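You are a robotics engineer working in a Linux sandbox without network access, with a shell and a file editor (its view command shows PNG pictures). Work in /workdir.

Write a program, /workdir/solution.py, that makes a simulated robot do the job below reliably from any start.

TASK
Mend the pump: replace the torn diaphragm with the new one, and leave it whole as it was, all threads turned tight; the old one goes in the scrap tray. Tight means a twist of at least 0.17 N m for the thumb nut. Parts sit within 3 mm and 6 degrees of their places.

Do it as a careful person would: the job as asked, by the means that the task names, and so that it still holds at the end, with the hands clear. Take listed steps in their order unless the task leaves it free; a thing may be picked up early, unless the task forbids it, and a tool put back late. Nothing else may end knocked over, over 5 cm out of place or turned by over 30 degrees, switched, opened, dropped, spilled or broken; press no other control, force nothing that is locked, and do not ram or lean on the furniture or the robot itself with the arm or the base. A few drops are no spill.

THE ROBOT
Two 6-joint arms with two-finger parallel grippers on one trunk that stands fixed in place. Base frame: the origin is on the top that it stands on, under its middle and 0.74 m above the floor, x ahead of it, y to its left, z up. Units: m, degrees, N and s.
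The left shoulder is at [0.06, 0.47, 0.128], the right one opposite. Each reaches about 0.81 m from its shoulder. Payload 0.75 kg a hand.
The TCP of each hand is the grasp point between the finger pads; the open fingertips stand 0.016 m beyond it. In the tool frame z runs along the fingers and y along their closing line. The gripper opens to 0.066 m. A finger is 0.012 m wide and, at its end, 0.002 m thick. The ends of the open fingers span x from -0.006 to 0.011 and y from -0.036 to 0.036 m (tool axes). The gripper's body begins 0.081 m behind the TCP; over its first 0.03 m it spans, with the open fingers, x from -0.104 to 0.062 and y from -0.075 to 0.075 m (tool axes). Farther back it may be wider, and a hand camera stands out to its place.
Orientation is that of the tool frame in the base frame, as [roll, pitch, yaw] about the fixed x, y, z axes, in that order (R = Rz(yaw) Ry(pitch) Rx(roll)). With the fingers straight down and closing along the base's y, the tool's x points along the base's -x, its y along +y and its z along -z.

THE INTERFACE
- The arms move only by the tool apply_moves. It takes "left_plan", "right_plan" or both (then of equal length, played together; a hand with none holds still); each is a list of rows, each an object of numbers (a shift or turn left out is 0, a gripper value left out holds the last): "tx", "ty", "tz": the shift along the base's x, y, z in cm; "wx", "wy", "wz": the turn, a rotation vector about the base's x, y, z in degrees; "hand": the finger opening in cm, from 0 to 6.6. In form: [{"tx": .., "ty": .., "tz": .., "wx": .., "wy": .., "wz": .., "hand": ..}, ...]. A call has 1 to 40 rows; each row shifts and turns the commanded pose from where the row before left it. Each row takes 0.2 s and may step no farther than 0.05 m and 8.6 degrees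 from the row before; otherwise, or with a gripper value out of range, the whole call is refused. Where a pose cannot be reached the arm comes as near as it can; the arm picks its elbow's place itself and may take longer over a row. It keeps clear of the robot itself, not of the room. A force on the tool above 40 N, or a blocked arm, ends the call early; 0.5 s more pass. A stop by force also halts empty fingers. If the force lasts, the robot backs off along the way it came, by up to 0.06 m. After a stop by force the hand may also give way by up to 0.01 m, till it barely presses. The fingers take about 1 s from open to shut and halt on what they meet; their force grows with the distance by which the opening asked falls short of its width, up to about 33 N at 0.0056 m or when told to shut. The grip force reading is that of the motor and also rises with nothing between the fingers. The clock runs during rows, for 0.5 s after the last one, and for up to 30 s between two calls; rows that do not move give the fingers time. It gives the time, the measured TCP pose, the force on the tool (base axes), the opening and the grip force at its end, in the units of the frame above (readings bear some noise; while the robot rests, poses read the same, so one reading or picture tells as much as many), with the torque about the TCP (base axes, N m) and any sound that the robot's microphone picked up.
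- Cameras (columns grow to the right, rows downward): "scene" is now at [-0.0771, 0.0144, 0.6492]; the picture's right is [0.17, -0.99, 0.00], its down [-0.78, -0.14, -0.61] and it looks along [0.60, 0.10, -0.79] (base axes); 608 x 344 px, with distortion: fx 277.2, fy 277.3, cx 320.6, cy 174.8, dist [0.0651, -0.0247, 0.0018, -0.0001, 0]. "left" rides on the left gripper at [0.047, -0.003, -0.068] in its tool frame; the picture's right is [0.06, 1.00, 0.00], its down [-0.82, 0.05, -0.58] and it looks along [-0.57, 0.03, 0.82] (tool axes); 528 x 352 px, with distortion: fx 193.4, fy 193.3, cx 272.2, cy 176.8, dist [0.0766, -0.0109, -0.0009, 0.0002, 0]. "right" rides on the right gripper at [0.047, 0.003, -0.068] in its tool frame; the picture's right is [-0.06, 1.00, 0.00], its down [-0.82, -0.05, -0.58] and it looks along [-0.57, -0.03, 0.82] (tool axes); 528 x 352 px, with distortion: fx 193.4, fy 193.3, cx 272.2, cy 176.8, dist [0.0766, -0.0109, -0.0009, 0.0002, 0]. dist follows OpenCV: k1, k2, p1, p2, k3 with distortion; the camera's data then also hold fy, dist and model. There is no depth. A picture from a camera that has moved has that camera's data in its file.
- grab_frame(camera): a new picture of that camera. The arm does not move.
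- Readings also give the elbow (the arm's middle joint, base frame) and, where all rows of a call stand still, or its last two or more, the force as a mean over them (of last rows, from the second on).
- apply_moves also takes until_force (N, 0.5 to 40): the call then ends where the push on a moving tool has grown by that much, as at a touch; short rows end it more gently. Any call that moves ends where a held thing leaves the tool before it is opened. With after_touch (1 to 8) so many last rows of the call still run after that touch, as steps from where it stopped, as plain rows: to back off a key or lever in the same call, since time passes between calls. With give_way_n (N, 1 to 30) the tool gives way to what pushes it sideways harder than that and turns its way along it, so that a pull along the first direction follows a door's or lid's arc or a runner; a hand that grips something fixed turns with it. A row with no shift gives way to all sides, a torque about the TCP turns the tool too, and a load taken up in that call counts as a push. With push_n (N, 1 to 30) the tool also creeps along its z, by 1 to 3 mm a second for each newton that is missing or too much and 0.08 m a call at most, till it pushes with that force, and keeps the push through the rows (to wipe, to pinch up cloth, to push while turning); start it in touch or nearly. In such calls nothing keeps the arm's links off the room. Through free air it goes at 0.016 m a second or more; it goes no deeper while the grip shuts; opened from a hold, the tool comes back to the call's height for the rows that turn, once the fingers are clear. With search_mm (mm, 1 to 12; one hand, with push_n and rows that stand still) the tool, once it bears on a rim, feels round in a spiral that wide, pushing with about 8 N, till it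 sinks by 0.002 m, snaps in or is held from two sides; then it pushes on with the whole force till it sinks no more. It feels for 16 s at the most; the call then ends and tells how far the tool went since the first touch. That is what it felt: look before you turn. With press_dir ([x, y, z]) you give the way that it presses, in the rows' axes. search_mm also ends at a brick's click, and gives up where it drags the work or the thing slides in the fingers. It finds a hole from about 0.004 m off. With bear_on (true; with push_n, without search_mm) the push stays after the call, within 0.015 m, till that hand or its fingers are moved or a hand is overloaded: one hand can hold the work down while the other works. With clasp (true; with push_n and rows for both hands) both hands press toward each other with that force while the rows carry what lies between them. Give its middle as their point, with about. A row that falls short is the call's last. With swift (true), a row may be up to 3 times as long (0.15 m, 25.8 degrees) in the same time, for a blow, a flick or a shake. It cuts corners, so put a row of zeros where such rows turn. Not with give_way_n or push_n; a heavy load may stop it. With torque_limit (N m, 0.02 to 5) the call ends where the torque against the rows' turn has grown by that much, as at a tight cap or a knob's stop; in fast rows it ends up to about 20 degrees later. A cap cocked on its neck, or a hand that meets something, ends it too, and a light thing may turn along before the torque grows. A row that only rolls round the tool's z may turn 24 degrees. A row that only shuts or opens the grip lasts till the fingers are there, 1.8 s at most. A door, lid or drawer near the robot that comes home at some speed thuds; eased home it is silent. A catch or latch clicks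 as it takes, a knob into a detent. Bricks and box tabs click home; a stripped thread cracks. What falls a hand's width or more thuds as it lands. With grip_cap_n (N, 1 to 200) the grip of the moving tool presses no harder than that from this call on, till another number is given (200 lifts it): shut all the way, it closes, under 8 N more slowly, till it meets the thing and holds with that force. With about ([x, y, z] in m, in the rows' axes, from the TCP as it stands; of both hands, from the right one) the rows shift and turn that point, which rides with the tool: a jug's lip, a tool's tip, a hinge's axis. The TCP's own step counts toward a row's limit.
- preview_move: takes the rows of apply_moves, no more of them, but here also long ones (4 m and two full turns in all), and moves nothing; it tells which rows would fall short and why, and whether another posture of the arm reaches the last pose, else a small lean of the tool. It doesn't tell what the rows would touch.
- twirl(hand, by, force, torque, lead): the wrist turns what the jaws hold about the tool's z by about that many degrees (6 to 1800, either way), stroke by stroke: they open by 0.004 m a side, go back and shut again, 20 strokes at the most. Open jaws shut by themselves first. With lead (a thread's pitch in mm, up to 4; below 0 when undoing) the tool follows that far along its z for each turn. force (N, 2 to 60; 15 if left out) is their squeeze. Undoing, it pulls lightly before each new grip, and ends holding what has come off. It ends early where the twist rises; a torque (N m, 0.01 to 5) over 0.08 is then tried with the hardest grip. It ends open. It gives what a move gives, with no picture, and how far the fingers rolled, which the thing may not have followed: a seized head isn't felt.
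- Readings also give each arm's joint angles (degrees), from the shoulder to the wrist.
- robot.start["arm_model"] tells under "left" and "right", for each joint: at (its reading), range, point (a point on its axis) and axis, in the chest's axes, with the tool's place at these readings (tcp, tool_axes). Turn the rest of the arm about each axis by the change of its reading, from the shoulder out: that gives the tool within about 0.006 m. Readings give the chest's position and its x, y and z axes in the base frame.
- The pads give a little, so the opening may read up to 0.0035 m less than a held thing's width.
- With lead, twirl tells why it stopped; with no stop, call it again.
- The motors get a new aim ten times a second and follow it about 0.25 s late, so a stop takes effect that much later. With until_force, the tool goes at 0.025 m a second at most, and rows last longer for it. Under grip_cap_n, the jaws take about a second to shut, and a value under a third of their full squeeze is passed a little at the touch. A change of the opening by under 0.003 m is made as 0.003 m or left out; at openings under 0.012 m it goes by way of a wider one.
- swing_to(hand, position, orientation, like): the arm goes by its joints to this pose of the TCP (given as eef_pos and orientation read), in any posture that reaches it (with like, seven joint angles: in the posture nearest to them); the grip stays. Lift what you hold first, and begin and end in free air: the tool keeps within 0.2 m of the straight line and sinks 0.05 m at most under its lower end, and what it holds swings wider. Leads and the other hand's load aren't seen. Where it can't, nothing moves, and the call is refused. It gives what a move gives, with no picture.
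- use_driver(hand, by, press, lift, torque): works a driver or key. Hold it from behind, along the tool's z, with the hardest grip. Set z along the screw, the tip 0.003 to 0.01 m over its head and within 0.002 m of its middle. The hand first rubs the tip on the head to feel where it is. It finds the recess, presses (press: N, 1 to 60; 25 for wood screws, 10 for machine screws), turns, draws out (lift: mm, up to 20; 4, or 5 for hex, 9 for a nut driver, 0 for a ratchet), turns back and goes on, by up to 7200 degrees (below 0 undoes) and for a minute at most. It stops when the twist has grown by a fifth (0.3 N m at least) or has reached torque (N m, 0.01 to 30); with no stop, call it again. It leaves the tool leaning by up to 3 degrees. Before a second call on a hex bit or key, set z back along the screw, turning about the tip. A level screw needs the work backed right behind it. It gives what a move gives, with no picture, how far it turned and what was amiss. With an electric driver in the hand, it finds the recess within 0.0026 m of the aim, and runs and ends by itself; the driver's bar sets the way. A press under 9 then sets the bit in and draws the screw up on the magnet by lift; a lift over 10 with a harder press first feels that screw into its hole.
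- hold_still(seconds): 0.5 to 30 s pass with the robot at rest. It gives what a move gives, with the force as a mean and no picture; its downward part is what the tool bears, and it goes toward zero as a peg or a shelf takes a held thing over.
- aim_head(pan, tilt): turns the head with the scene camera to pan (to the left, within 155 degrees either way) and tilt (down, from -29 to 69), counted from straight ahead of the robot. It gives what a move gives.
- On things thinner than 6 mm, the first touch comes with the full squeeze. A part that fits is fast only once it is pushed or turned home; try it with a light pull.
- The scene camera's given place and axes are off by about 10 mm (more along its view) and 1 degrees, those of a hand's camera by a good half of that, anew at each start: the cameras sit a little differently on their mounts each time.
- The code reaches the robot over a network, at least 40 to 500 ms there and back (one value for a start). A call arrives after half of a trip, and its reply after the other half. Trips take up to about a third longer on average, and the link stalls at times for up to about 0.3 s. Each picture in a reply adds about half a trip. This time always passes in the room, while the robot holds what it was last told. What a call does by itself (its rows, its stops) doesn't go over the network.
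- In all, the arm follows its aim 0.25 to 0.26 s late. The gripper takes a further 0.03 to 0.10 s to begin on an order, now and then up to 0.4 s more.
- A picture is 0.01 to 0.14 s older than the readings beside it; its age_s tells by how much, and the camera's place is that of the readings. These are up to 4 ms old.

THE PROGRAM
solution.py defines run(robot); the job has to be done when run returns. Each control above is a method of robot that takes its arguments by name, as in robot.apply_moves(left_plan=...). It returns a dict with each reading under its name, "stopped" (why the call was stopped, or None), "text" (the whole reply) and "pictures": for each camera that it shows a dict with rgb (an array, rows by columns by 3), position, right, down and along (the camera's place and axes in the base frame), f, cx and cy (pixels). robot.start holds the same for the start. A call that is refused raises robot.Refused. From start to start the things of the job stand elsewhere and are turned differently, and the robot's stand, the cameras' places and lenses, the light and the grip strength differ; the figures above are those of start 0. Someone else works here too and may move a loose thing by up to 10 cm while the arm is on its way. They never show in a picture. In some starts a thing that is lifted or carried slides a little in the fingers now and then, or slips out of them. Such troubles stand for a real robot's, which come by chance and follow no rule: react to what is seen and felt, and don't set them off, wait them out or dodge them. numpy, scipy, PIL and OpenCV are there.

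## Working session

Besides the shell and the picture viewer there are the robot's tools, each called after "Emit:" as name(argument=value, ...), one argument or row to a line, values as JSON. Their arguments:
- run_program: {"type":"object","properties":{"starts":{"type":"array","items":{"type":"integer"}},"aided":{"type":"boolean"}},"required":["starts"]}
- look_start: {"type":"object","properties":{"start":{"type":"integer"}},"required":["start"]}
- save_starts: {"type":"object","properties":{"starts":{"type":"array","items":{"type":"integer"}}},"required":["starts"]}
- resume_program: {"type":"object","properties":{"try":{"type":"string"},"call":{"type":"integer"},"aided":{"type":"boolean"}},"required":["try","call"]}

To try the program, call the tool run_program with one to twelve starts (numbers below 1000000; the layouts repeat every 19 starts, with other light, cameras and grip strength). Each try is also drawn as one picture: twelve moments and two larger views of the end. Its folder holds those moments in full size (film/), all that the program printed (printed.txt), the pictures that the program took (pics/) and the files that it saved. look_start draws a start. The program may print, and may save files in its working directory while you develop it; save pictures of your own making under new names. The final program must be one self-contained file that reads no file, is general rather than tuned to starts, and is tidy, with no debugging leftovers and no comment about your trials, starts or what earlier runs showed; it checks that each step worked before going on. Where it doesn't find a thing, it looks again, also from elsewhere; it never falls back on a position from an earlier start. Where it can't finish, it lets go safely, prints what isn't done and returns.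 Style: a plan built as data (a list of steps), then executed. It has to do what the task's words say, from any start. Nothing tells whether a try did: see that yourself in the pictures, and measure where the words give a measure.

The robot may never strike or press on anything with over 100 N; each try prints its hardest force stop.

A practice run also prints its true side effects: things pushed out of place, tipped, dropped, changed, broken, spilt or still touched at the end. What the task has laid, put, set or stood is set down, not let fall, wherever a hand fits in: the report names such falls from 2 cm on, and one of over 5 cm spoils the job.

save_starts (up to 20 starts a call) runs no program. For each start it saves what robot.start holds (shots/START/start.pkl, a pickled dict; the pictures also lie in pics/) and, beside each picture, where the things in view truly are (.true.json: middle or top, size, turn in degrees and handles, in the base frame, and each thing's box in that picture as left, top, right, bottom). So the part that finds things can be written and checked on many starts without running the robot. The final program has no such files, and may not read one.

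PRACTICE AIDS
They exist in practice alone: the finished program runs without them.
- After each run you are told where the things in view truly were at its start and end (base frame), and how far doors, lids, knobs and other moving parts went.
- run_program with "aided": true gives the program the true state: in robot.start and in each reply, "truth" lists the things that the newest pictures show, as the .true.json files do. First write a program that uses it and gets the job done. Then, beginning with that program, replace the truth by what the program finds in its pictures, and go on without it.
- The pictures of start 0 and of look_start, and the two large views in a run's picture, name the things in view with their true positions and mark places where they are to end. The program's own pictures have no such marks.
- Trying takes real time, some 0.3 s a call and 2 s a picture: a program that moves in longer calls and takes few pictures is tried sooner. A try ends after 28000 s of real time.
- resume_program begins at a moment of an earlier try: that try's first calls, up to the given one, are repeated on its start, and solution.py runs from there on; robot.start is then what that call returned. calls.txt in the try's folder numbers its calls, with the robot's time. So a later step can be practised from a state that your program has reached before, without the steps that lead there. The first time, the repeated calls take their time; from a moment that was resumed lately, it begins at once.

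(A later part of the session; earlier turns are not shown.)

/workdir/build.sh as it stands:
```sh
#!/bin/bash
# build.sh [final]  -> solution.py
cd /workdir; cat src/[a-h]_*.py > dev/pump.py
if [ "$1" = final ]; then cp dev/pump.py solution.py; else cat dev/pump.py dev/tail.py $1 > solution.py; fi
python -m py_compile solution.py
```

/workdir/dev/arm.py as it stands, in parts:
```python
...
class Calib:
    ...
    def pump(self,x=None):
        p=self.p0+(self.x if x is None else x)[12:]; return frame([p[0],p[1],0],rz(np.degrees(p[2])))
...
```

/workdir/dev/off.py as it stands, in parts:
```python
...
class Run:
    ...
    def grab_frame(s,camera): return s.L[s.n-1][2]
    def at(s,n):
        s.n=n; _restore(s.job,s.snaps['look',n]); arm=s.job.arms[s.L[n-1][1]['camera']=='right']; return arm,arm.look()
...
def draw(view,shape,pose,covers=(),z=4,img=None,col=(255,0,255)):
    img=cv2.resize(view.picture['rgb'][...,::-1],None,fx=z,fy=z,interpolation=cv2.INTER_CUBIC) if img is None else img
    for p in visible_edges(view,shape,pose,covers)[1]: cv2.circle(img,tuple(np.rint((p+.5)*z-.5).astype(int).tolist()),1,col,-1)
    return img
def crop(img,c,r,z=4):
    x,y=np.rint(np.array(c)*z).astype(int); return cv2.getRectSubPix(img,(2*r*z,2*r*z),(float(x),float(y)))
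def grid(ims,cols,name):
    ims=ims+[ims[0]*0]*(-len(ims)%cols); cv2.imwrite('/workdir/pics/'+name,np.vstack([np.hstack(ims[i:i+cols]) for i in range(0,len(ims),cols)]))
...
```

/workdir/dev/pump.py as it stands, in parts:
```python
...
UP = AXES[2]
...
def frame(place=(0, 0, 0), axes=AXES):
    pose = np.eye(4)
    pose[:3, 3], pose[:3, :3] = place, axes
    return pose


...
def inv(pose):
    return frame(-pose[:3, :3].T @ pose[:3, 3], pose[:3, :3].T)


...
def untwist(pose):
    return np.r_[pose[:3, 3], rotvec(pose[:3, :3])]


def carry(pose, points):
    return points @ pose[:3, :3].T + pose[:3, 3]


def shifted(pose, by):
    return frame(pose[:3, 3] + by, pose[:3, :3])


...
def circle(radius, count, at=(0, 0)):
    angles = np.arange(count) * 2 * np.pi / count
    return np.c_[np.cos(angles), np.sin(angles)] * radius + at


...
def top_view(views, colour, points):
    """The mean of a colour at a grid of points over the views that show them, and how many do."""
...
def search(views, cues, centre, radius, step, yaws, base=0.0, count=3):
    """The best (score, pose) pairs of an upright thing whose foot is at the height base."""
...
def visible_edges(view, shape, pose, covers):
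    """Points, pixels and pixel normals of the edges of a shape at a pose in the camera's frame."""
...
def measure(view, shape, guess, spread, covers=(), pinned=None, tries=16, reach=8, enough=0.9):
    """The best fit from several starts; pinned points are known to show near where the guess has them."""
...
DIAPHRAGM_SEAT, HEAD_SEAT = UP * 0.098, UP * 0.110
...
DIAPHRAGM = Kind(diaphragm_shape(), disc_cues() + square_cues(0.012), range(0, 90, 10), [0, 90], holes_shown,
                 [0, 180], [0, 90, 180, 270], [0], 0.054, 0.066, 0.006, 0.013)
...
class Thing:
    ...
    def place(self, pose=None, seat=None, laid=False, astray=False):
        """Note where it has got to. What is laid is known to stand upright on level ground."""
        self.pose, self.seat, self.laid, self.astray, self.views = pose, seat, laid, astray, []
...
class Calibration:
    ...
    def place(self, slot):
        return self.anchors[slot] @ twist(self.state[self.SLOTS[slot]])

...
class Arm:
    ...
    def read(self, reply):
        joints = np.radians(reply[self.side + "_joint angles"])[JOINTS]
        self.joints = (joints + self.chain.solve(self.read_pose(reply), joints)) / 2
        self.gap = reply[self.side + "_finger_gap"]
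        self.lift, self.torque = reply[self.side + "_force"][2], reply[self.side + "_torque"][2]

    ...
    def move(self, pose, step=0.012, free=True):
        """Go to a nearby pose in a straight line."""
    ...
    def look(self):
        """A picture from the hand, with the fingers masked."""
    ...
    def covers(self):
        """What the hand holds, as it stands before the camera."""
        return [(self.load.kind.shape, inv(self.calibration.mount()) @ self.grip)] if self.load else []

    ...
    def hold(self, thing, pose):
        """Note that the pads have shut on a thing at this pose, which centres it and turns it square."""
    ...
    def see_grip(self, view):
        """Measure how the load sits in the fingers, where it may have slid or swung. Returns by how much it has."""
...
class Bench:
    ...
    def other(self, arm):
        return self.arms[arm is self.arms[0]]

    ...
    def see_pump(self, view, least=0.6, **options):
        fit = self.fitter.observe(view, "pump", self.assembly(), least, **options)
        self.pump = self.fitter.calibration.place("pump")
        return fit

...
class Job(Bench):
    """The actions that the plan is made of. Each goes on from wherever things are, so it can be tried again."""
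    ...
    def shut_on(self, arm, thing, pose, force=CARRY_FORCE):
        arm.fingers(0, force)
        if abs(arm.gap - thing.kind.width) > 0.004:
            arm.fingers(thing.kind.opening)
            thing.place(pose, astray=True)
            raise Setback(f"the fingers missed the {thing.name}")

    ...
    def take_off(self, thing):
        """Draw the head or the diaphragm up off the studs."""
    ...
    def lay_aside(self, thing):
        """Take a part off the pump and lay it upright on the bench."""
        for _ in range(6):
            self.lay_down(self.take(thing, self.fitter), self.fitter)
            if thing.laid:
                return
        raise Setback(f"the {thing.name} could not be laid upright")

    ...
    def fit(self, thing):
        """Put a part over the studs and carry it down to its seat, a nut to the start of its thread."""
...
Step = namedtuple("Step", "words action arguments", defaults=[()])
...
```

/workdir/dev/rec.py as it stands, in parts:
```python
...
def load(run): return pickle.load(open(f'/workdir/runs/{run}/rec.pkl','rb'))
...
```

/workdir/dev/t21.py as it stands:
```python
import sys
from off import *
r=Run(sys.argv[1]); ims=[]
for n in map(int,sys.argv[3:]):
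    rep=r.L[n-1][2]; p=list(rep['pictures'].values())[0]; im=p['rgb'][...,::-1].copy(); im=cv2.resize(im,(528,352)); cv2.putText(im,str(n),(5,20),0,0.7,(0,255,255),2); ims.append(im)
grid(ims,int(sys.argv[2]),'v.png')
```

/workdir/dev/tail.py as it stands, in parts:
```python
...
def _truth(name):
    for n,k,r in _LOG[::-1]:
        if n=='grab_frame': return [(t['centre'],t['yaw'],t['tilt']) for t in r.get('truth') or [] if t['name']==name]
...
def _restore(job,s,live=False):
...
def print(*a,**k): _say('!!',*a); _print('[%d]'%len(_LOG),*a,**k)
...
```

View /workdir/pics/v.png

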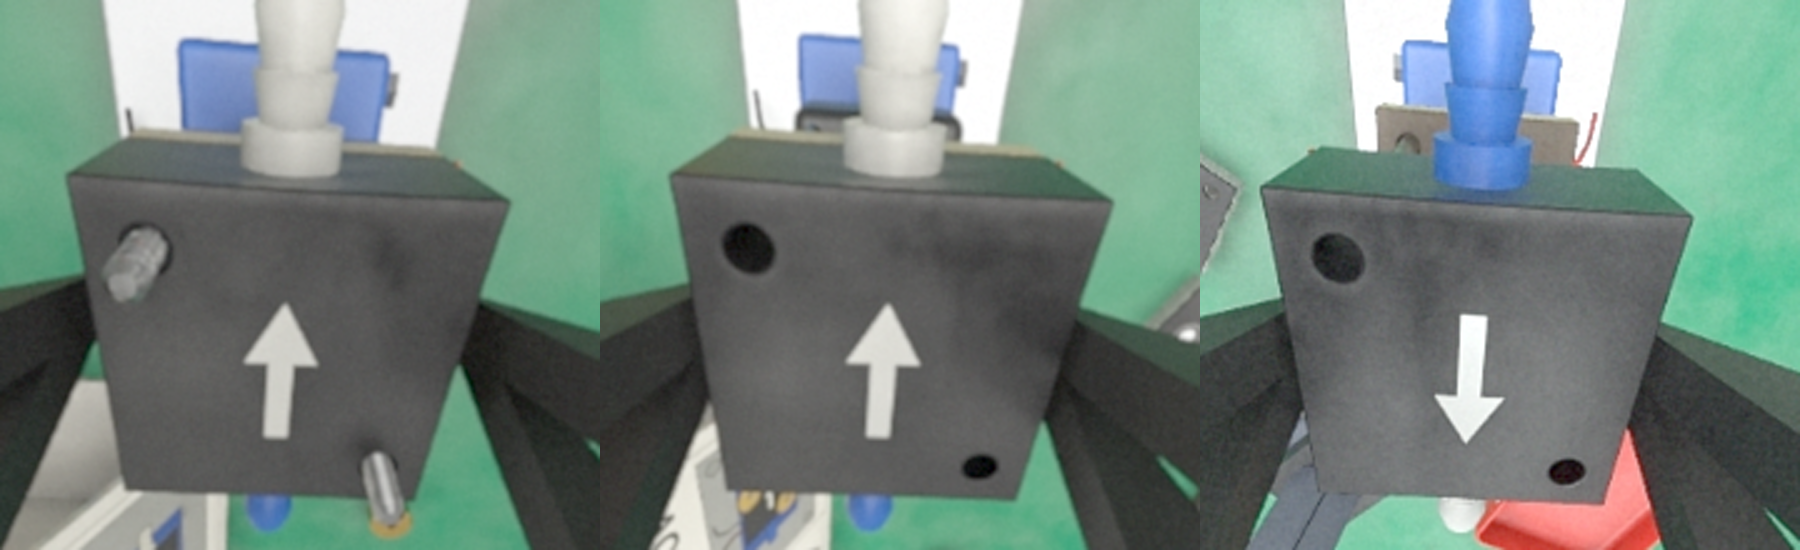

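```bash
cd /workdir; cat dev/exp.py | head -60; ls dev/*.py | wc -l; sed -n 262,275p runs/032_start100/calls.txt | cut -c1-200
```

```text
from arm import *
import pickle
from ba1 import build,D0
np.set_printoptions(precision=2,suppress=True,linewidth=200)
D=dict(D0,a=.0745,b=.0545,zc=.036,c=.024,zb=.074,zh=.1087,e=.0295,zt=.1545); FULL=build(D)
def truth(r,name): return [t for t in r['truth'] if t['name']==name]
def show(a,tag,T=None):
    r=a.reply; h=a.hand; P=a.pose
    extra=[l for l in r['text'].split('\n') if not l.startswith(('stops so','left','right','chest','head pan','time_s'))]
    print(tag,'t',r['time_s'],'p',P[:3,3]*1e3,'' if T is None else a.miss(T),'F',a.force,'M',a.torque,'gap',a.gap,r[h+'_gripper_force'],r['stopped'] or '',extra or '')
def setup(robot):
    st=robot.start; t=truth(st,'valve head')[0]; c=np.array(t['centre'])*[1,1,0]
    h='left' if c[1]>0 else 'right'; sg=1 if h=='left' else -1
    a=Arm(robot,h); a.rebase(); C=Calib(a,[c[0],c[1],np.radians(t['yaw'])]); sh=np.array([.06,sg*.47,0]); az=np.degrees(np.arctan2(*(c-sh)[1::-1]))
    for k,(yaw,back,z) in enumerate(((0,.03,.24),(60,.03,.2),(-40,.04,.2),(0,.05,.19))):
        y=az+yaw*sg; d=np.array([np.cos(np.radians(y)),np.sin(np.radians(y)),0])
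        T=frame(c-d*back+[0,0,z],down(y)); a.move(T,still=2); pic=a.shot('cal')
        if k==0: print('fingers',C.see_fingers(pic))
        print('pump',C.see_pump(pic,FULL)[1],a.miss(T),np.degrees(a.dq),a.dc[:3]*1e3)
    return a,C,az
def save(a,C): pickle.dump(dict(log=a.log,trace=a.trace,start=a.robot.start,x=C.x,p0=C.p0,hand=a.hand,s=a.s,P=a.P,qc=a.qc,way=a.way,views=C.views,fing=C.fing),open('log.pkl','wb'))
def restore(robot,path):
    d=pickle.load(open(path,'rb')); cur=robot.start
    class R: start=d['start']
    a=Arm(R,d['hand']); a.robot=robot; C=Calib(a,d['p0']); C.x=d['x']; C.views=d['views']; C.fing=d['fing']; C.solve(); a.read(cur)
    if len(d['s'])==12: a.s=d['s']; a.P=d['P']; a.qc=d['qc']; a.way=d['way']
    return a,C
def tr(a,name,shot=None):
    if shot is not None: a.shot(shot)
    print('    ',name,[(t['centre'],t['yaw'],t['tilt']) for t in truth(a.log[-1],name)])
def hand_yaw(a): return np.degrees(np.arctan2(-a.pose[1,0],-a.pose[0,0]))
def go(a,T,tag='',settle=False,**kw):
    a.move(T,still=2,**kw)
    if settle: a.settle(T)
    if tag: show(a,tag,T)
def raw(a,rows,**kw):
    r=a.robot.apply_moves(**{a.hand+'_plan':rows},**kw); a.read(r); return r
def roll_rows(a,deg,step=23.5):
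    z=a.chain.fk(a.qc)[:3,2]; n=int(np.ceil(abs(deg)/step)); w=z*deg/n
    return [dict(wx=w[0],wy=w[1],wz=w[2]) for _ in range(n)]

def roll(a,to,base=None):
    base=a.qc if base is None else base; d=np.radians(to)-a.qc[5]; n=int(np.ceil(abs(d)/np.radians(23.5))); q0=a.qc[5]
    return a.rows([np.r_[base[:5],q0+d*(k+1)/n] for k in range(n)])
def still(n,hand=None): return [dict(tx=0.0) if hand is None else dict(hand=hand*100) for _ in range(n)]
def turned(a,p,yaw,**kw):
    go(a,frame(p,down(yaw)),**kw)
from parts import *
def multi(pic,S,T,mask,n=12,s=(.002,.03),others=(),**kw):
    rng=np.random.default_rng(0)
    return max((fit(pic,S,T@twist(np.r_[rng.normal(size=3)*s[0],0,0,rng.normal()*s[1]]*(j>0)),others,mask,**kw) for j in range(n)),key=lambda r:r[1])
MM=np.r_[[1e3]*3,[57.3]*3]
def locate(a,S,pose,tag='',s=(.002,.03),sigma=(.005,.01),others=()):
    pic=a.shot(tag); T,q,I=multi(pic,S,inv(a.cam)@pose,a.mask(pic),s=s,sigma=sigma,others=[(o,inv(a.cam)@To) for o,To in others]); W=a.cam@T
    print('   ',tag,'q %.2f'%q,'diff',apart(W,pose)*MM); return W
def yaw_of(T): return np.degrees(np.arctan2(T[1,0],T[0,0]))
def upright(T): return frame(T[:3,3],rz(yaw_of(T)))
45
262 456.0 s apply_moves
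263 457.2 s apply_moves
264 458.4 s apply_moves
265 459.5 s apply_moves
266 460.7 s apply_moves
267 460.7 s grab_frame
268 462.9 s apply_moves
269 466.9 s apply_moves
270 466.9 s grab_frame
271 470.2 s apply_moves
272 475.2 s apply_moves
273 475.2 s grab_frame
274 476.9 s apply_moves
275 478.0 s apply_moves
```

```bash
cd /workdir; cat > dev/res.py <<'E'

def _resume(robot,run,n,kind='look'):
    d=f'/workdir/runs/{run}/'; start,L=_pickle.load(open(d+'rec.pkl','rb')); snaps,free=_pickle.load(open(d+'snaps.pkl','rb'))
    now=robot.start; robot.start=start; job=Job(robot); job.free=free; _restore(job,snaps[kind,n]); _LOG.append(L[n-1]); return job
def _tr(tag,*names): print(tag,*[(n,_truth(n)) for n in names])
E
cat dev/res.py - > dev/x1.py <<'E'
def _run(robot):
    job=_resume(robot,'032_start100',270); arm=job.fitter; N=('valve head','torn diaphragm')
    arm.look(); _tr('lifted',*N); P=arm.pose
    robot.hold_still(seconds=20); arm.look(); _tr('waited',*N)
    arm.move(P@frame((0.045,0,0))); arm.look(); _tr('aside',*N)
    o=job.other(arm); o.look()
    robot.aim_head(pan=15,tilt=65); robot.grab_frame(camera='scene')
    job.fit(job.head); _tr('fitted',*N)
    for k in range(3):
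        job.take_off(job.head); _tr('lifted again',*N)
        job.fit(job.head); _tr('fitted',*N)
E
./build.sh dev/x1.py
```

```text
(no output)
```

Emit:
resume_program(
  try="032_start100",
  call=270,
  aided=true,
)

```text
start 100: the program ran to its end; ended at 668 s after 165 calls; force stops 0; side effects: none; picture: runs/033_start100/film.png
truly, at the start (base frame, m): new diaphragm middle [0.061, 0.242, 0.006], turned -70.0 degrees; valve head middle [0.131, 0.046, 0.124], turned -135.0 degrees; thumb nut middle [0.131, 0.072, 0.146], turned -135.0 degrees; thumb nut middle [0.131, 0.02, 0.146], turned -135.0 degrees; torn diaphragm middle [0.131, 0.046, 0.104], turned -135.0 degrees; mend scrap top [0.06, -0.184, 0.004], turned -103.0 degrees; repair leaflet middle [0.432, 0.177, 0.133], turned -137.0 degrees
truly, at the end (base frame, m): new diaphragm middle [0.061, 0.242, 0.006], turned -70.0 degrees; valve head middle [0.131, 0.046, 0.124], turned -135.0 degrees; thumb nut middle [0.203, 0.224, 0.009], turned -21.0 degrees; thumb nut middle [0.302, 0.315, 0.009], turned -169.0 degrees; torn diaphragm middle [0.131, 0.046, 0.104], turned -135.0 degrees; mend scrap top [0.06, -0.184, 0.004], turned -103.0 degrees; scrap tray middle [0.06, -0.184, 0.015], turned -103.0 degrees; repair leaflet middle [0.432, 0.177, 0.133], turned -137.0 degrees
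[2] lifted ('valve head', [([0.131, 0.046, 0.178], -135.0, 0)]) ('torn diaphragm', [([0.131, 0.046, 0.158], -135.0, 0)])
[4] waited ('valve head', [([0.131, 0.046, 0.185], -135.0, 0)]) ('torn diaphragm', [([0.131, 0.046, 0.104], -135.0, 0)])
[6] aside ('valve head', [([0.099, 0.015, 0.175], -136.0, 1)]) ('torn diaphragm', [([0.131, 0.046, 0.104], -135.0, 0)])
[33] fitted ('valve head', [([0.131, 0.046, 0.124], -135.0, 0)]) ('torn diaphragm', [([0.131, 0.046, 0.104], -135.0, 0)])
[51] lifted again ('valve head', [([0.132, 0.046, 0.181], -135.0, 0)]) ('torn diaphragm', [([0.131, 0.046, 0.104], -135.0, 0)])
[81] fitted ('valve head', [([0.131, 0.045, 0.124], -135.0, 0)]) ('torn diaphragm', [([0.131, 0.046, 0.104], -135.0, 0)])
[99] lifted again ('valve head', [([0.131, 0.045, 0.182], -135.0, 0)]) ('torn diaphragm', [([0.131, 0.046, 0.104], -135.0, 0)])
[125] fitted ('valve head', [([0.131, 0.046, 0.124], -135.0, 0)]) ('torn diaphragm', [([0.131, 0.046, 0.104], -135.0, 0)])
[143] lifted again ('valve head', [([0.13, 0.045, 0.182], -135.0, 0)]) ('torn diaphragm', [([0.131, 0.046, 0.104], -135.0, 0)])
[166] fitted ('valve head', [([0.131, 0.046, 0.124], -135.0, 0)]) ('torn diaphragm', [([0.131, 0.046, 0.104], -135.0, 0)])
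calls 166 real 144 s {'grab_frame': 18, 'hold_still': 14, 'apply_moves': 107, 'aim_head': 1} cpu 4
```

```bash
cd /workdir/dev; python rec.py 033_start100 1 12 | cut -c1-200; head -30 ../runs/033_start100/trace.txt | cut -c1-200; python t21.py 033_start100 3 2 4 6 7 9; for d in ../runs/032_start10[1-9]; do n=$(grep -m1 'shut_on .* head' $d/trace.txt | awk '{print $1}'); python rec.py $(basename $d) $((n+1)) $((n+2)) | cut -c1-200; done
```

```text
1 picture {'camera': 'left'}
2 picture {'camera': 'left'}
3 hold_ l   t488 [134.9  44.1 193.7] F [ 0.7 -1.8 -1.7] Mz -0.01 gap 0.0536 15.5 
4 picture {'camera': 'left'}
5 apply l  6 rows [-33.1 -34.  -19.2  -0. ]   t490 [102.5  13.3 183.4] F [-0.4  5.7 -3. ] Mz -0.07 gap 0.0536 15.2 
6 picture {'camera': 'left'}
7 picture {'camera': 'right'}
8 aim_h r   t491 [ 301.  -469.8  335.7] F [0.4 0.5 0.5] Mz 0.0 gap 0.0661 0.1 
9 picture {'camera': 'scene'}
10 apply l  6 rows [33.1 37.9 91.1  5.5]   t493 [135.3  44.3 258.3] F [ 0.3  0.9 -3.4] Mz 0.03 gap 0.0536 15.1 
11 apply l  5 rows [ -0.8  -1.6 -73.   -5.4]   t495 [135.4  45.3 190.9] F [ 0.7 -4.3  0.6] Mz 0.03 gap 0.0536 14.7 
12 apply l  3 rows [ 0.5 -6.  -8.1  0.2]   t496 [134.9  44.2 192.8] F [-0.7  5.2 -4.1] Mz -0.01 gap 0.0536 15.3 
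   0       fit#0 q0.97 [ 3.3 -0.5 -2.5  0.6  0.   0.1]
   0       fit#1 q1.00 [-5.  -4.7  2.1  0.2  0.1 -0. ]
   2 !! lifted ('valve head', [([0.131, 0.046, 0.178], -135.0, 0)]) ('torn diaphragm', [([0.131, 0.046, 0.158], -135.0, 0)])
   4 !! waited ('valve head', [([0.131, 0.046, 0.185], -135.0, 0)]) ('torn diaphragm', [([0.131, 0.046, 0.104], -135.0, 0)])
   6 !! aside ('valve head', [([0.099, 0.015, 0.175], -136.0, 1)]) ('torn diaphragm', [([0.131, 0.046, 0.104], -135.0, 0)])
   9 > fit head
   9 > fetch head left
   9     route left [array([135.,  45., 260.]), array([135.,  45., 191.])]
  13       fit#2 q0.94 [ 0.1 -0.1  0.2  0.1 -0.4  0.1]
  13     grip [  2.    0.1  25.4   0.5  -0.1 179.9] gap 0.0536 square True world [125.2  41.8 170.1] y-135.5 l0.8
  13       fit#3 q0.85 [-0.  -0.  -0.1 -0.  -0.  -0. ]
  15     settle [-0.5  0.   0.3 -0.  -0.1  0. ]
  16       fit#4 q0.92 [ 0.   0.   0.1  0.1 -0.1  0. ]
  16     grip [  2.    0.1  25.3   0.6  -0.2 179.9] gap 0.0536 square True world [124.9  42.5 152.8] y-135.6 l0.2
  16       fit#5 q0.90 [-0.   0.1 -0.1  0.  -0.   0. ]
  16     settle [-0.5  0.   0.4 -0.1 -0.1  0. ]
  29     lower [ 0.1 -0.5  4.4 -0.2 -0.  -0.4] F[ 0.9  0.5 10.2]
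  30       fit#6 q0.87 [ 0.1 -0.   0.  -0.1 -0.3 -0. ]
  30     grip [  2.1   0.1  25.3   1.1  -0.1 179.9] gap 0.0536 square True world [125.4  41.8 109.8] y-136.0 l0.5
  32 > check_seat head
  33       fit#7 q0.80 [ 0.1  0.4 -0.2  0.  -0.  -0. ]
  33       fit#8 q0.81 [ 0.2  0.2 -0.4 -0.3 -0.7 -0.3]
  33     seated head True [  0.   0. 110.]
  33 !! fitted ('valve head', [([0.131, 0.046, 0.124], -135.0, 0)]) ('torn diaphragm', [([0.131, 0.046, 0.104], -135.0, 0)])
  33 > take_off head
  33     route left [array([135.,  45., 186.])]
  36       fit#9 q0.77 [ 0.5  0.5 -0.   0.  -0.1 -0. ]
  37     settle [-0.5  0.3 -0.1  0.1 -0.1  0.1]
  47     lower [ 0.1 -0.2 -0.1 -0.3  0.2 -0. ] F[ 0.1 -0.7  2.1]
  47     settle [ 0.1 -0.2 -0.1 -0.3  0.2 -0. ]
235 apply l  4 rows [-0.5 -0.7  6.9 -0.3] 0 {'grip_cap_n': 16} t418 [163.1 103.4 135.2] F [-1.5  1.5 -0.7] Mz -0.02 gap 0.0534 15.5 
236 apply l 17 rows [-0.   1.2 64.9  0.5]   t422 [164.1 101.8 189.9] F [ 0.5  0.  -3.5] Mz -0.04 gap 0.0534 15.3 
262 apply r  4 rows [-0.8  1.2 -4.8 -0.1] 0 {'grip_cap_n': 16} t504 [ 86.3 -72.4 137.5] F [0.1 0.1 0.8] Mz -0.01 gap 0.0533 16.0 
263 apply r 17 rows [-0.3 -1.8 64.5  0.1]   t508 [ 86. -73. 193.] F [-0.2  1.  -2.6] Mz 0.02 gap 0.0533 15.4 
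246 apply l  4 rows [ 0.4 -1.  -8.4  0.2] 0 {'grip_cap_n': 16} t457 [133.3  49.  134.9] F [-0.5 -0.3  0.1] Mz -0.02 gap 0.0534 14.8 
247 apply l 17 rows [-0.2  1.2 67.   0.1]   t461 [133.1  48.6 191. ] F [ 0.6 -1.6 -2.9] Mz 0.0 gap 0.0534 14.8 
227 apply l  4 rows [-0.3 -1.1  9.   0.1] 0 {'grip_cap_n': 16} t402 [138.9  79.5 136.6] F [ 0.8 -2.5  3.8] Mz 0.01 gap 0.0534 14.8 
228 apply l 17 rows [-0.1  1.3 65.1  0.1]   t406 [138.9  79.8 192. ] F [-0.2 -0.2 -2.9] Mz 0.01 gap 0.0534 15.3 
212 apply l  4 rows [-0.1 -2.3  8.6  0.1] 0 {'grip_cap_n': 16} t480 [151.1  94.  136.2] F [-0.3  1.9  0.1] Mz 0.0 gap 0.0534 15.7 
213 apply l 17 rows [-0.4  1.8 66.4  0.3]   t485 [151.2  93.3 192.2] F [-0.3 -1.  -3.9] Mz 0.01 gap 0.0534 15.4 
236 apply l  4 rows [0.8 0.2 6.7 0. ] 0 {'grip_cap_n': 16} t452 [108.2  58.3 135. ] F [-0.7 -1.6 -0.5] Mz 0.05 gap 0.0535 15.7 
237 apply l 17 rows [-0.7  1.8 65.8 -0.7]   t456 [107.7  58.4 190.6] F [-0.5  1.3 -4. ] Mz 0.01 gap 0.0535 15.4 
238 apply l  4 rows [ 0.9 -3.3  7.6 -0.1] 0 {'grip_cap_n': 16} t483 [126.4  66.1 137.3] F [ 0.2  2.7 -0.2] Mz 0.0 gap 0.0533 15.5 
239 apply l 17 rows [-0.2  2.  66.7  0.4]   t488 [126.9  64.9 193.5] F [ 0.6  0.8 -3.4] Mz 0.03 gap 0.0533 15.6 
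215 apply l  4 rows [ 0.4 -0.5  7.8 -0.1] 0 {'grip_cap_n': 16} t439 [122.1  60.  136.2] F [ 0.  -0.7  0.2] Mz -0.02 gap 0.0536 15.5 
216 apply l 17 rows [-0.1  2.5 65.7  0.5]   t444 [122.   61.  190.8] F [-0.2 -0.7 -4. ] Mz 0.0 gap 0.0536 15.5 
248 apply l  4 rows [ 1.3 -0.9 10.9  0.2] 0 {'grip_cap_n': 16} t482 [132.2  41.5 130.8] F [-0.1  1.2 -0.1] Mz 0.06 gap 0.0534 15.5 
249 apply l 17 rows [ 0.   1.9 66.6  0.3]   t486 [131.5  39.6 186.1] F [ 0.1 -0.6 -2.1] Mz -0.03 gap 0.0534 15.5 Traceback (most recent call last):
  File "/workdir/dev/t21.py", line 3, in <module>
    r=Run(sys.argv[1]); ims=[]
  File "/workdir/dev/off.py", line 7, in __init__
    s.job=Job(s); s.job.free=s.free; s.looks=sorted(n for k,n in s.snaps if k=='look')
          ~~~^^^
  File "sol", line 1840, in g
  File "sol", line 1102, in __init__
  File "sol", line 774, in __init__
KeyError: 'right'
```

View /workdir/pics/v.png

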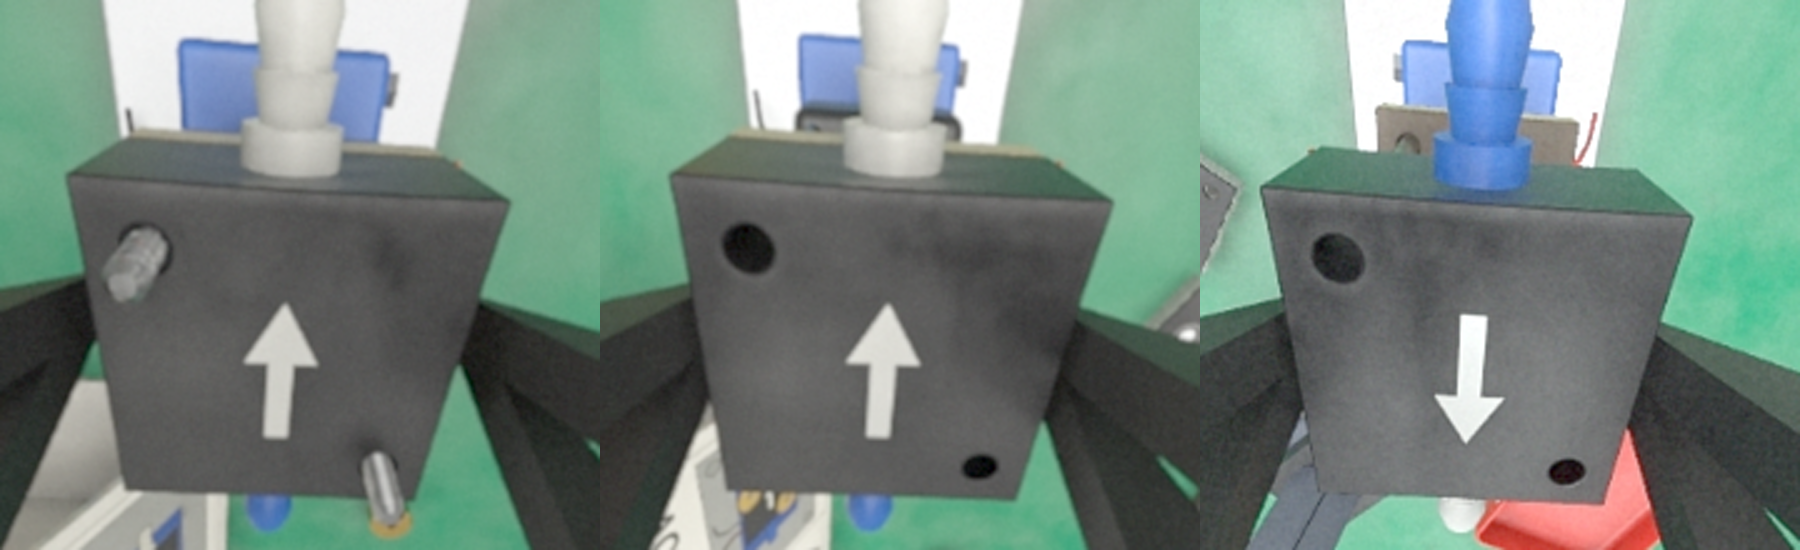

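```bash
cd /workdir; python - <<'E'
s=open('dev/res.py').read()
s=s.replace("now=robot.start; robot.start=start;","robot._r.start=robot.start=start;")
open('dev/res.py','w').write(s)
E
cat dev/res.py - > dev/x1.py <<'E'
def _run(robot):
    job=_resume(robot,'032_start100',267); arm=job.fitter; N=('valve head','torn diaphragm'); thing=job.head
    job.shut_on(arm, thing, job.pump @ frame(thing.seat)); arm.hold(thing, job.pump @ frame(thing.seat))
    arm.move(shifted(arm.pose,UP*0.03),0.004,free=False)
    for k in range(12):
        arm.look(); _tr('lifted',*N); robot.hold_still(seconds=1)
E
./build.sh dev/x1.py
```

```text
(no output)
```

Emit:
resume_program(
  try="032_start100",
  call=267,
  aided=true,
)

```text
start 100: the program ran to its end; ended at 486 s after 26 calls; force stops 0; side effects: mend head is still touched; picture: runs/034_start100/film.png
truly, at the start (base frame, m): new diaphragm middle [0.061, 0.242, 0.006], turned -70.0 degrees; valve head middle [0.131, 0.046, 0.124], turned -135.0 degrees; thumb nut middle [0.131, 0.072, 0.146], turned -135.0 degrees; thumb nut middle [0.131, 0.02, 0.146], turned -135.0 degrees; torn diaphragm middle [0.131, 0.046, 0.104], turned -135.0 degrees; mend scrap top [0.06, -0.184, 0.004], turned -103.0 degrees; repair leaflet middle [0.432, 0.177, 0.133], turned -137.0 degrees
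truly, at the end (base frame, m): new diaphragm middle [0.061, 0.242, 0.006], turned -70.0 degrees; valve head middle [0.131, 0.045, 0.158], turned -135.0 degrees; thumb nut middle [0.203, 0.224, 0.009], turned -21.0 degrees; thumb nut middle [0.302, 0.315, 0.009], turned -169.0 degrees; torn diaphragm middle [0.132, 0.046, 0.104], turned -135.0 degrees; mend scrap top [0.06, -0.184, 0.004], turned -103.0 degrees; scrap tray middle [0.06, -0.184, 0.015], turned -103.0 degrees; repair leaflet middle [0.432, 0.177, 0.133], turned -137.0 degrees
[4] lifted ('valve head', [([0.131, 0.047, 0.152], -135.0, 0)]) ('torn diaphragm', [([0.132, 0.046, 0.104], -135.0, 0)])
[6] lifted ('valve head', [([0.131, 0.046, 0.152], -135.0, 0)]) ('torn diaphragm', [([0.132, 0.046, 0.104], -135.0, 0)])
[8] lifted ('valve head', [([0.131, 0.046, 0.153], -135.0, 0)]) ('torn diaphragm', [([0.132, 0.046, 0.104], -135.0, 0)])
[10] lifted ('valve head', [([0.131, 0.046, 0.154], -135.0, 0)]) ('torn diaphragm', [([0.132, 0.046, 0.104], -135.0, 0)])
[12] lifted ('valve head', [([0.131, 0.046, 0.155], -135.0, 0)]) ('torn diaphragm', [([0.132, 0.046, 0.104], -135.0, 0)])
[14] lifted ('valve head', [([0.131, 0.046, 0.155], -135.0, 0)]) ('torn diaphragm', [([0.132, 0.046, 0.104], -135.0, 0)])
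[16] lifted ('valve head', [([0.131, 0.046, 0.156], -135.0, 0)]) ('torn diaphragm', [([0.132, 0.046, 0.104], -135.0, 0)])
[18] lifted ('valve head', [([0.131, 0.046, 0.156], -135.0, 0)]) ('torn diaphragm', [([0.132, 0.046, 0.104], -135.0, 0)])
[20] lifted ('valve head', [([0.131, 0.046, 0.157], -135.0, 0)]) ('torn diaphragm', [([0.132, 0.046, 0.104], -135.0, 0)])
[22] lifted ('valve head', [([0.131, 0.045, 0.157], -135.0, 0)]) ('torn diaphragm', [([0.132, 0.046, 0.104], -135.0, 0)])
[24] lifted ('valve head', [([0.131, 0.045, 0.158], -135.0, 0)]) ('torn diaphragm', [([0.132, 0.046, 0.104], -135.0, 0)])
[26] lifted ('valve head', [([0.131, 0.045, 0.158], -135.0, 0)]) ('torn diaphragm', [([0.132, 0.046, 0.104], -135.0, 0)])
calls 27 real 24 s {'apply_moves': 5, 'grab_frame': 6, 'hold_still': 12} cpu 1
```

```bash
cd /workdir; cat dev/res.py - > dev/x1.py <<'E'
def _run(robot):
    job=_resume(robot,'032_start100',267); arm=job.fitter; N=('valve head','torn diaphragm'); thing=job.head
    L=_pickle.load(open('/workdir/runs/032_start100/rec.pkl','rb'))[1]
    rows=L[268][1]['left_plan']
    arm.read(robot.apply_moves(left_plan=rows[:9]))
    for k in range(12):
        arm.look(); _tr('lifted',*N); arm.read(robot.hold_still(seconds=1))
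E
./build.sh dev/x1.py
```

```text
(no output)
```

Emit:
resume_program(
  try="032_start100",
  call=268,
  aided=true,
)

```text
start 100: the program ran to its end; ended at 486 s after 25 calls; force stops 0; side effects: mend head is still touched; picture: runs/035_start100/film.png
truly, at the start (base frame, m): new diaphragm middle [0.061, 0.242, 0.006], turned -70.0 degrees; valve head middle [0.131, 0.046, 0.124], turned -135.0 degrees; thumb nut middle [0.131, 0.072, 0.146], turned -135.0 degrees; thumb nut middle [0.131, 0.02, 0.146], turned -135.0 degrees; torn diaphragm middle [0.131, 0.046, 0.104], turned -135.0 degrees; mend scrap top [0.06, -0.184, 0.004], turned -103.0 degrees; repair leaflet middle [0.432, 0.177, 0.133], turned -137.0 degrees
truly, at the end (base frame, m): new diaphragm middle [0.061, 0.242, 0.006], turned -70.0 degrees; valve head middle [0.131, 0.046, 0.162], turned -135.0 degrees; thumb nut middle [0.203, 0.224, 0.009], turned -21.0 degrees; thumb nut middle [0.302, 0.315, 0.009], turned -169.0 degrees; torn diaphragm middle [0.131, 0.047, 0.108], turned -135.0 degrees; mend scrap top [0.06, -0.184, 0.004], turned -103.0 degrees; scrap tray middle [0.06, -0.184, 0.015], turned -103.0 degrees; repair leaflet middle [0.432, 0.177, 0.133], turned -137.0 degrees
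[3] lifted ('valve head', [([0.131, 0.047, 0.155], -135.0, 1)]) ('torn diaphragm', [([0.131, 0.047, 0.135], -135.0, 1)])
[5] lifted ('valve head', [([0.131, 0.046, 0.156], -135.0, 0)]) ('torn diaphragm', [([0.131, 0.046, 0.136], -135.0, 0)])
[7] lifted ('valve head', [([0.131, 0.046, 0.157], -135.0, 0)]) ('torn diaphragm', [([0.131, 0.046, 0.137], -135.0, 0)])
[9] lifted ('valve head', [([0.131, 0.046, 0.158], -135.0, 0)]) ('torn diaphragm', [([0.131, 0.046, 0.138], -135.0, 0)])
[11] lifted ('valve head', [([0.131, 0.046, 0.158], -135.0, 0)]) ('torn diaphragm', [([0.131, 0.046, 0.138], -135.0, 0)])
[13] lifted ('valve head', [([0.131, 0.046, 0.159], -135.0, 0)]) ('torn diaphragm', [([0.131, 0.046, 0.137], -135.0, 5)])
[15] lifted ('valve head', [([0.131, 0.046, 0.159], -135.0, 0)]) ('torn diaphragm', [([0.131, 0.046, 0.137], -135.0, 6)])
[17] lifted ('valve head', [([0.131, 0.046, 0.16], -135.0, 0)]) ('torn diaphragm', [([0.131, 0.046, 0.137], -135.0, 6)])
[19] lifted ('valve head', [([0.131, 0.046, 0.16], -135.0, 0)]) ('torn diaphragm', [([0.131, 0.046, 0.137], -135.0, 6)])
[21] lifted ('valve head', [([0.131, 0.046, 0.161], -135.0, 0)]) ('torn diaphragm', [([0.131, 0.046, 0.138], -135.0, 7)])
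[23] lifted ('valve head', [([0.131, 0.046, 0.161], -135.0, 0)]) ('torn diaphragm', [([0.131, 0.046, 0.138], -135.0, 7)])
[25] lifted ('valve head', [([0.131, 0.045, 0.162], -135.0, 0)]) ('torn diaphragm', [([0.131, 0.046, 0.138], -135.0, 7)])
calls 26 real 27 s {'apply_moves': 4, 'grab_frame': 6, 'hold_still': 17} cpu 1
```

```bash
cd /workdir/dev; cat > t24.py <<'E'
from off import *
import glob,re
def test(r,n,tag):
    arm,view=r.at(n); job=r.job; arm.see_grip(view)
    job.see_pump(view)
    seated=inv(view.place)@job.pump@frame(DIAPHRAGM_SEAT)
    fit=measure(view,DIAPHRAGM.shape,seated,np.diag(np.square([0.0007,0.0007,0.001,0.02,0.02,0.02])),arm.covers())
    print(tag,n,'q %.2f'%fit.quality,untwist(inv(seated)@fit.pose)*_MM,len(visible_edges(view,DIAPHRAGM.shape,seated,arm.covers())[0]))
    return crop(draw(view,DIAPHRAGM.shape,fit.pose,arm.covers(),z=3),(275,70),60,3)
from off import _MM
ims=[]
for d in sorted(glob.glob('/workdir/runs/03[12]*')):
    run=os.path.basename(d); r=Run(run); t=open(d+'/trace.txt').read()
    n=int(re.search(r'(\d+) > shut_on \w+ head',t).group(1)); n=min(k for k in r.looks if k>n)
    ims.append(test(r,n,run))
grid(ims[8:20],4,'v.png')
E
python t24.py
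```

```text
031_start0 217 q 0.00 [0. 0. 0. 0. 0. 0.] 15
031_start11 242 q 0.00 [ 0.  0.  0. -0. -0. -0.] 17
031_start14 251 q 0.00 [0. 0. 0. 0. 0. 0.] 15
031_start16 253 q 0.00 [ 0.  0.  0. -0. -0.  0.] 16
031_start17 254 q 0.00 [0. 0. 0. 0. 0. 0.] 15
031_start18 234 q 0.95 [ 0.   0.  -0.1 -0.1 -0.  -0. ] 20
031_start2 247 q 0.00 [0. 0. 0. 0. 0. 0.] 16
031_start23 242 q 0.95 [-0.2 -0.2 -0.1  0.1 -0.3  0.1] 19
031_start3 272 q 0.00 [0. 0. 0. 0. 0. 0.] 17
031_start5 215 q 0.00 [0. 0. 0. 0. 0. 0.] 18
031_start7 261 q 0.00 [0. 0. 0. 0. 0. 0.] 14
031_start8 282 q 0.00 [0. 0. 0. 0. 0. 0.] 19
032_start100 270 q 0.00 [0. 0. 0. 0. 0. 0.] 15
032_start101 237 q 0.00 [0. 0. 0. 0. 0. 0.] 14
032_start102 264 q 0.00 [0. 0. 0. 0. 0. 0.] 14
032_start103 248 q 0.00 [0. 0. 0. 0. 0. 0.] 16
032_start104 229 q 0.00 [0. 0. 0. 0. 0. 0.] 18
032_start105 214 q 0.00 [0. 0. 0. 0. 0. 0.] 18
032_start106 238 q 0.95 [ 0.5  0.7 -0.2 -0.3  0.4  0.1] 23
032_start107 240 q 0.00 [0. 0. 0. 0. 0. 0.] 17
032_start108 217 q 0.00 [0. 0. 0. 0. 0. 0.] 18
032_start109 250 q 0.00 [ 0.  0.  0. -0.  0.  0.] 17
032_start110 245 q 0.00 [0. 0. 0. 0. 0. 0.] 18
032_start111 295 q 0.00 [0. 0. 0. 0. 0. 0.] 18
```

View /workdir/pics/v.png

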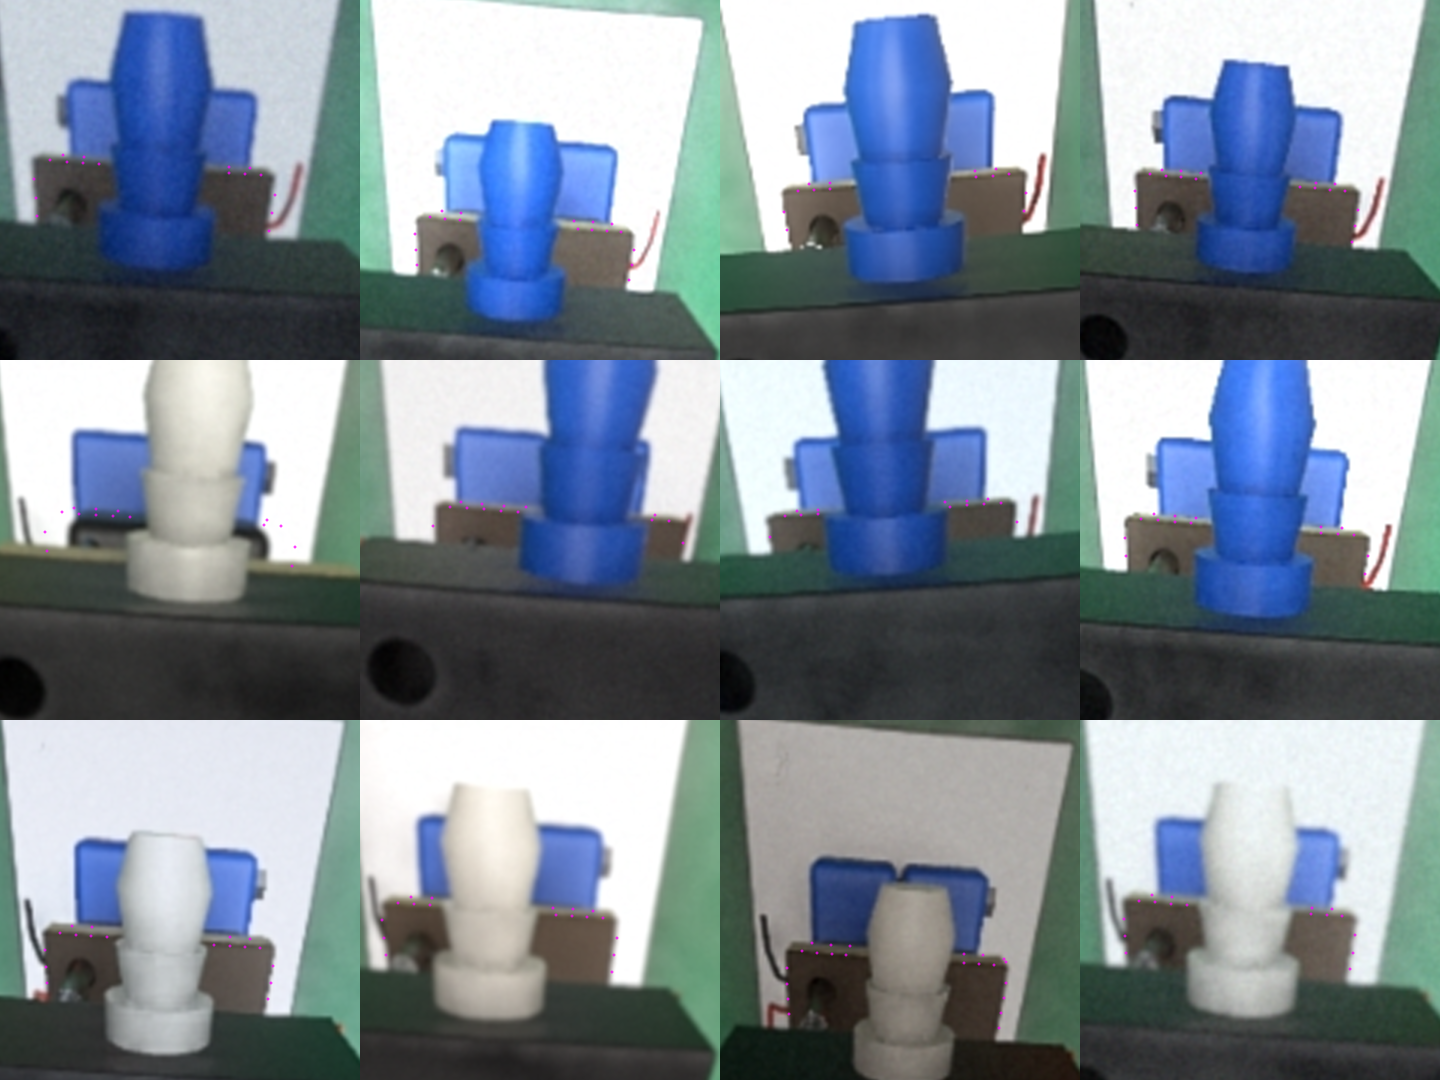

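```bash
cd /workdir; python - <<'E'
import sys; sys.path.insert(0,'dev'); from ed import sub
sub('g','''    def take(self, thing, first):''','''    def part_head(self):
        """Draw the head off alone. Where the diaphragm's corners have gone with it, seat both and try anew."""
        for _ in range(2):
            if self.head.seat is not None:
                self.take_off(self.head)
                view = self.fitter.look()
                corners = carry(self.pump, at(HEAD_SEAT[2], circle(0.0345, 8)[1::2]))
                nearest = np.argsort(np.linalg.norm(corners - view.place[:3, 3], axis=1))[:2]
                if top_view([view], "white", corners[None, nearest])[0].min() > 0.4:
                    self.fit(self.head)

    def take(self, thing, first):''')
sub('h','''        Step("take the head off", job.lay_aside, [job.head]),''','''        Step("part the head from the torn diaphragm", job.part_head),
        Step("lay the head aside", job.lay_aside, [job.head]),''')
E
./build.sh; cd dev; cat > t24.py <<'E'
from off import *
import glob,re
def test(r,n,tag):
    arm,view=r.at(n); self=r.job
    corners = carry(self.pump, at(HEAD_SEAT[2], circle(0.0345, 8)[1::2]))
    nearest = np.argsort(np.linalg.norm(corners - view.place[:3, 3], axis=1))[:2]
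    print(tag,n,*[c+' %.2f %.2f'%tuple(top_view([view], c, corners[None, nearest])[0][0]) for c in ('white','shade','dark')])
for d in sorted(glob.glob('/workdir/runs/03[012]*')):
    run=os.path.basename(d); r=Run(run); t=open(d+'/trace.txt').read()
    n=int(re.search(r'(\d+) > shut_on \w+ head',t).group(1)); n=min(k for k in r.looks if k>n)
    test(r,n,run)
    n=int(re.search(r'(\d+) > shut_on \w+ torn',t).group(1)); n=min(k for k in r.looks if k>n)
    if run[2]=='2': test(r,n,'     bare')
E
python t24.py
```

```text
030_start0 319 white 0.00 0.00 shade -0.22 0.03 dark 0.92 0.30
030_start1 252 white 0.00 0.00 shade -0.42 -0.15 dark 1.00 0.74
030_start13 250 white 0.00 0.00 shade -0.06 -0.21 dark 0.52 0.91
030_start17 268 white 0.00 0.00 shade -0.10 -0.31 dark 0.62 1.00
030_start23 255 white 0.00 0.00 shade -0.11 -0.28 dark 0.66 1.00
030_start3 283 white 0.00 0.00 shade -0.21 -0.11 dark 0.89 0.65
031_start0 217 white 0.00 0.00 shade -0.22 0.02 dark 0.91 0.32
031_start11 242 white 0.00 0.00 shade -0.41 -0.13 dark 1.00 0.71
031_start14 251 white 0.00 0.00 shade -0.13 -0.19 dark 0.71 0.84
031_start16 253 white 0.00 0.00 shade -0.36 -0.20 dark 1.00 0.88
031_start17 254 white 0.00 0.00 shade -0.13 -0.32 dark 0.71 1.00
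031_start18 234 white 0.00 0.00 shade -0.06 -0.22 dark 0.52 0.92
031_start2 247 white 0.00 0.00 shade -0.39 -0.18 dark 1.00 0.81
031_start23 242 white 0.00 0.00 shade -0.12 -0.29 dark 0.66 1.00
031_start3 272 white 0.00 0.00 shade -0.23 -0.11 dark 0.94 0.65
031_start5 215 white 0.00 0.00 shade -0.19 -0.12 dark 0.85 0.66
031_start7 261 white 0.00 0.00 shade -0.17 -0.35 dark 0.80 1.00
031_start8 282 white 0.00 0.00 shade -0.20 -0.21 dark 0.87 0.91
032_start100 270 white 1.00 1.00 shade 0.91 0.91 dark 0.00 0.00
     bare 312 white 0.00 1.00 shade -0.76 0.75 dark 1.00 0.00
032_start101 237 white 0.00 0.00 shade -0.12 -0.28 dark 0.67 1.00
     bare 283 white 0.00 1.00 shade 0.28 0.73 dark 0.00 0.00
032_start102 264 white 0.00 0.00 shade -0.33 -0.15 dark 1.00 0.76
     bare 300 white 1.00 1.00 shade 0.84 0.86 dark 0.00 0.00
032_start103 248 white 0.00 0.00 shade -0.11 -0.20 dark 0.64 0.86
     bare 300 white 0.00 0.00 shade 0.21 0.13 dark 0.00 0.07
032_start104 229 white 0.00 0.00 shade 0.03 -0.31 dark 0.31 1.00
     bare 268 white 0.00 0.00 shade 0.27 0.30 dark 0.00 0.00
032_start105 214 white 0.00 0.00 shade -0.21 -0.37 dark 0.91 1.00
     bare 255 white 0.00 0.54 shade 0.15 0.45 dark 0.00 0.00
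032_start106 238 white 0.00 0.00 shade -0.43 -0.18 dark 1.00 0.81
     bare 288 white 0.00 0.00 shade 0.15 0.17 dark 0.00 0.02
032_start107 240 white 0.00 0.00 shade -0.06 -0.41 dark 0.53 1.00
     bare 283 white 0.00 0.00 shade 0.19 0.17 dark 0.00 0.00
032_start108 217 white 0.00 0.00 shade -0.36 -0.01 dark 1.00 0.40
     bare 257 white 0.00 0.00 shade 0.29 0.13 dark 0.00 0.09
032_start109 250 white 0.00 0.00 shade -0.28 -0.22 dark 1.00 0.92
     bare 293 white 1.00 1.00 shade 0.75 0.75 dark 0.00 0.00
032_start110 245 white 0.00 0.00 shade -0.33 -0.10 dark 1.00 0.62
     bare 289 white 0.00 1.00 shade 0.18 0.78 dark 0.00 0.00
032_start111 295 white 0.00 0.00 shade -0.15 -0.35 dark 0.75 1.00
     bare 335 white 1.00 1.00 shade 0.94 0.85 dark 0.00 0.00
```

```bash
cd /workdir; python - <<'E'
import sys; sys.path.insert(0,'dev'); from ed import sub
sub('g','''top_view([view], "white", corners[None, nearest])[0].min() > 0.4:''','''top_view([view], "dark", corners[None, nearest])[0].max() < 0.4:''')
E
cat dev/res.py - > dev/x1.py <<'E'
def _run(robot):
    job=_resume(robot,'032_start100',270); arm=job.fitter; N=('valve head','torn diaphragm')
    real=job.take_off; first=[1]
    def take_off(t):
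        if first: first.pop(); t.seat=None; arm.see_grip(arm.look())
        else: real(t)
        _tr('lifted',*N)
    job.take_off=take_off; job.head.seat=HEAD_SEAT
    job.part_head(); job.lay_aside(job.head); _tr('laid',*N)
E
./build.sh dev/x1.py
```

```text
(no output)
```

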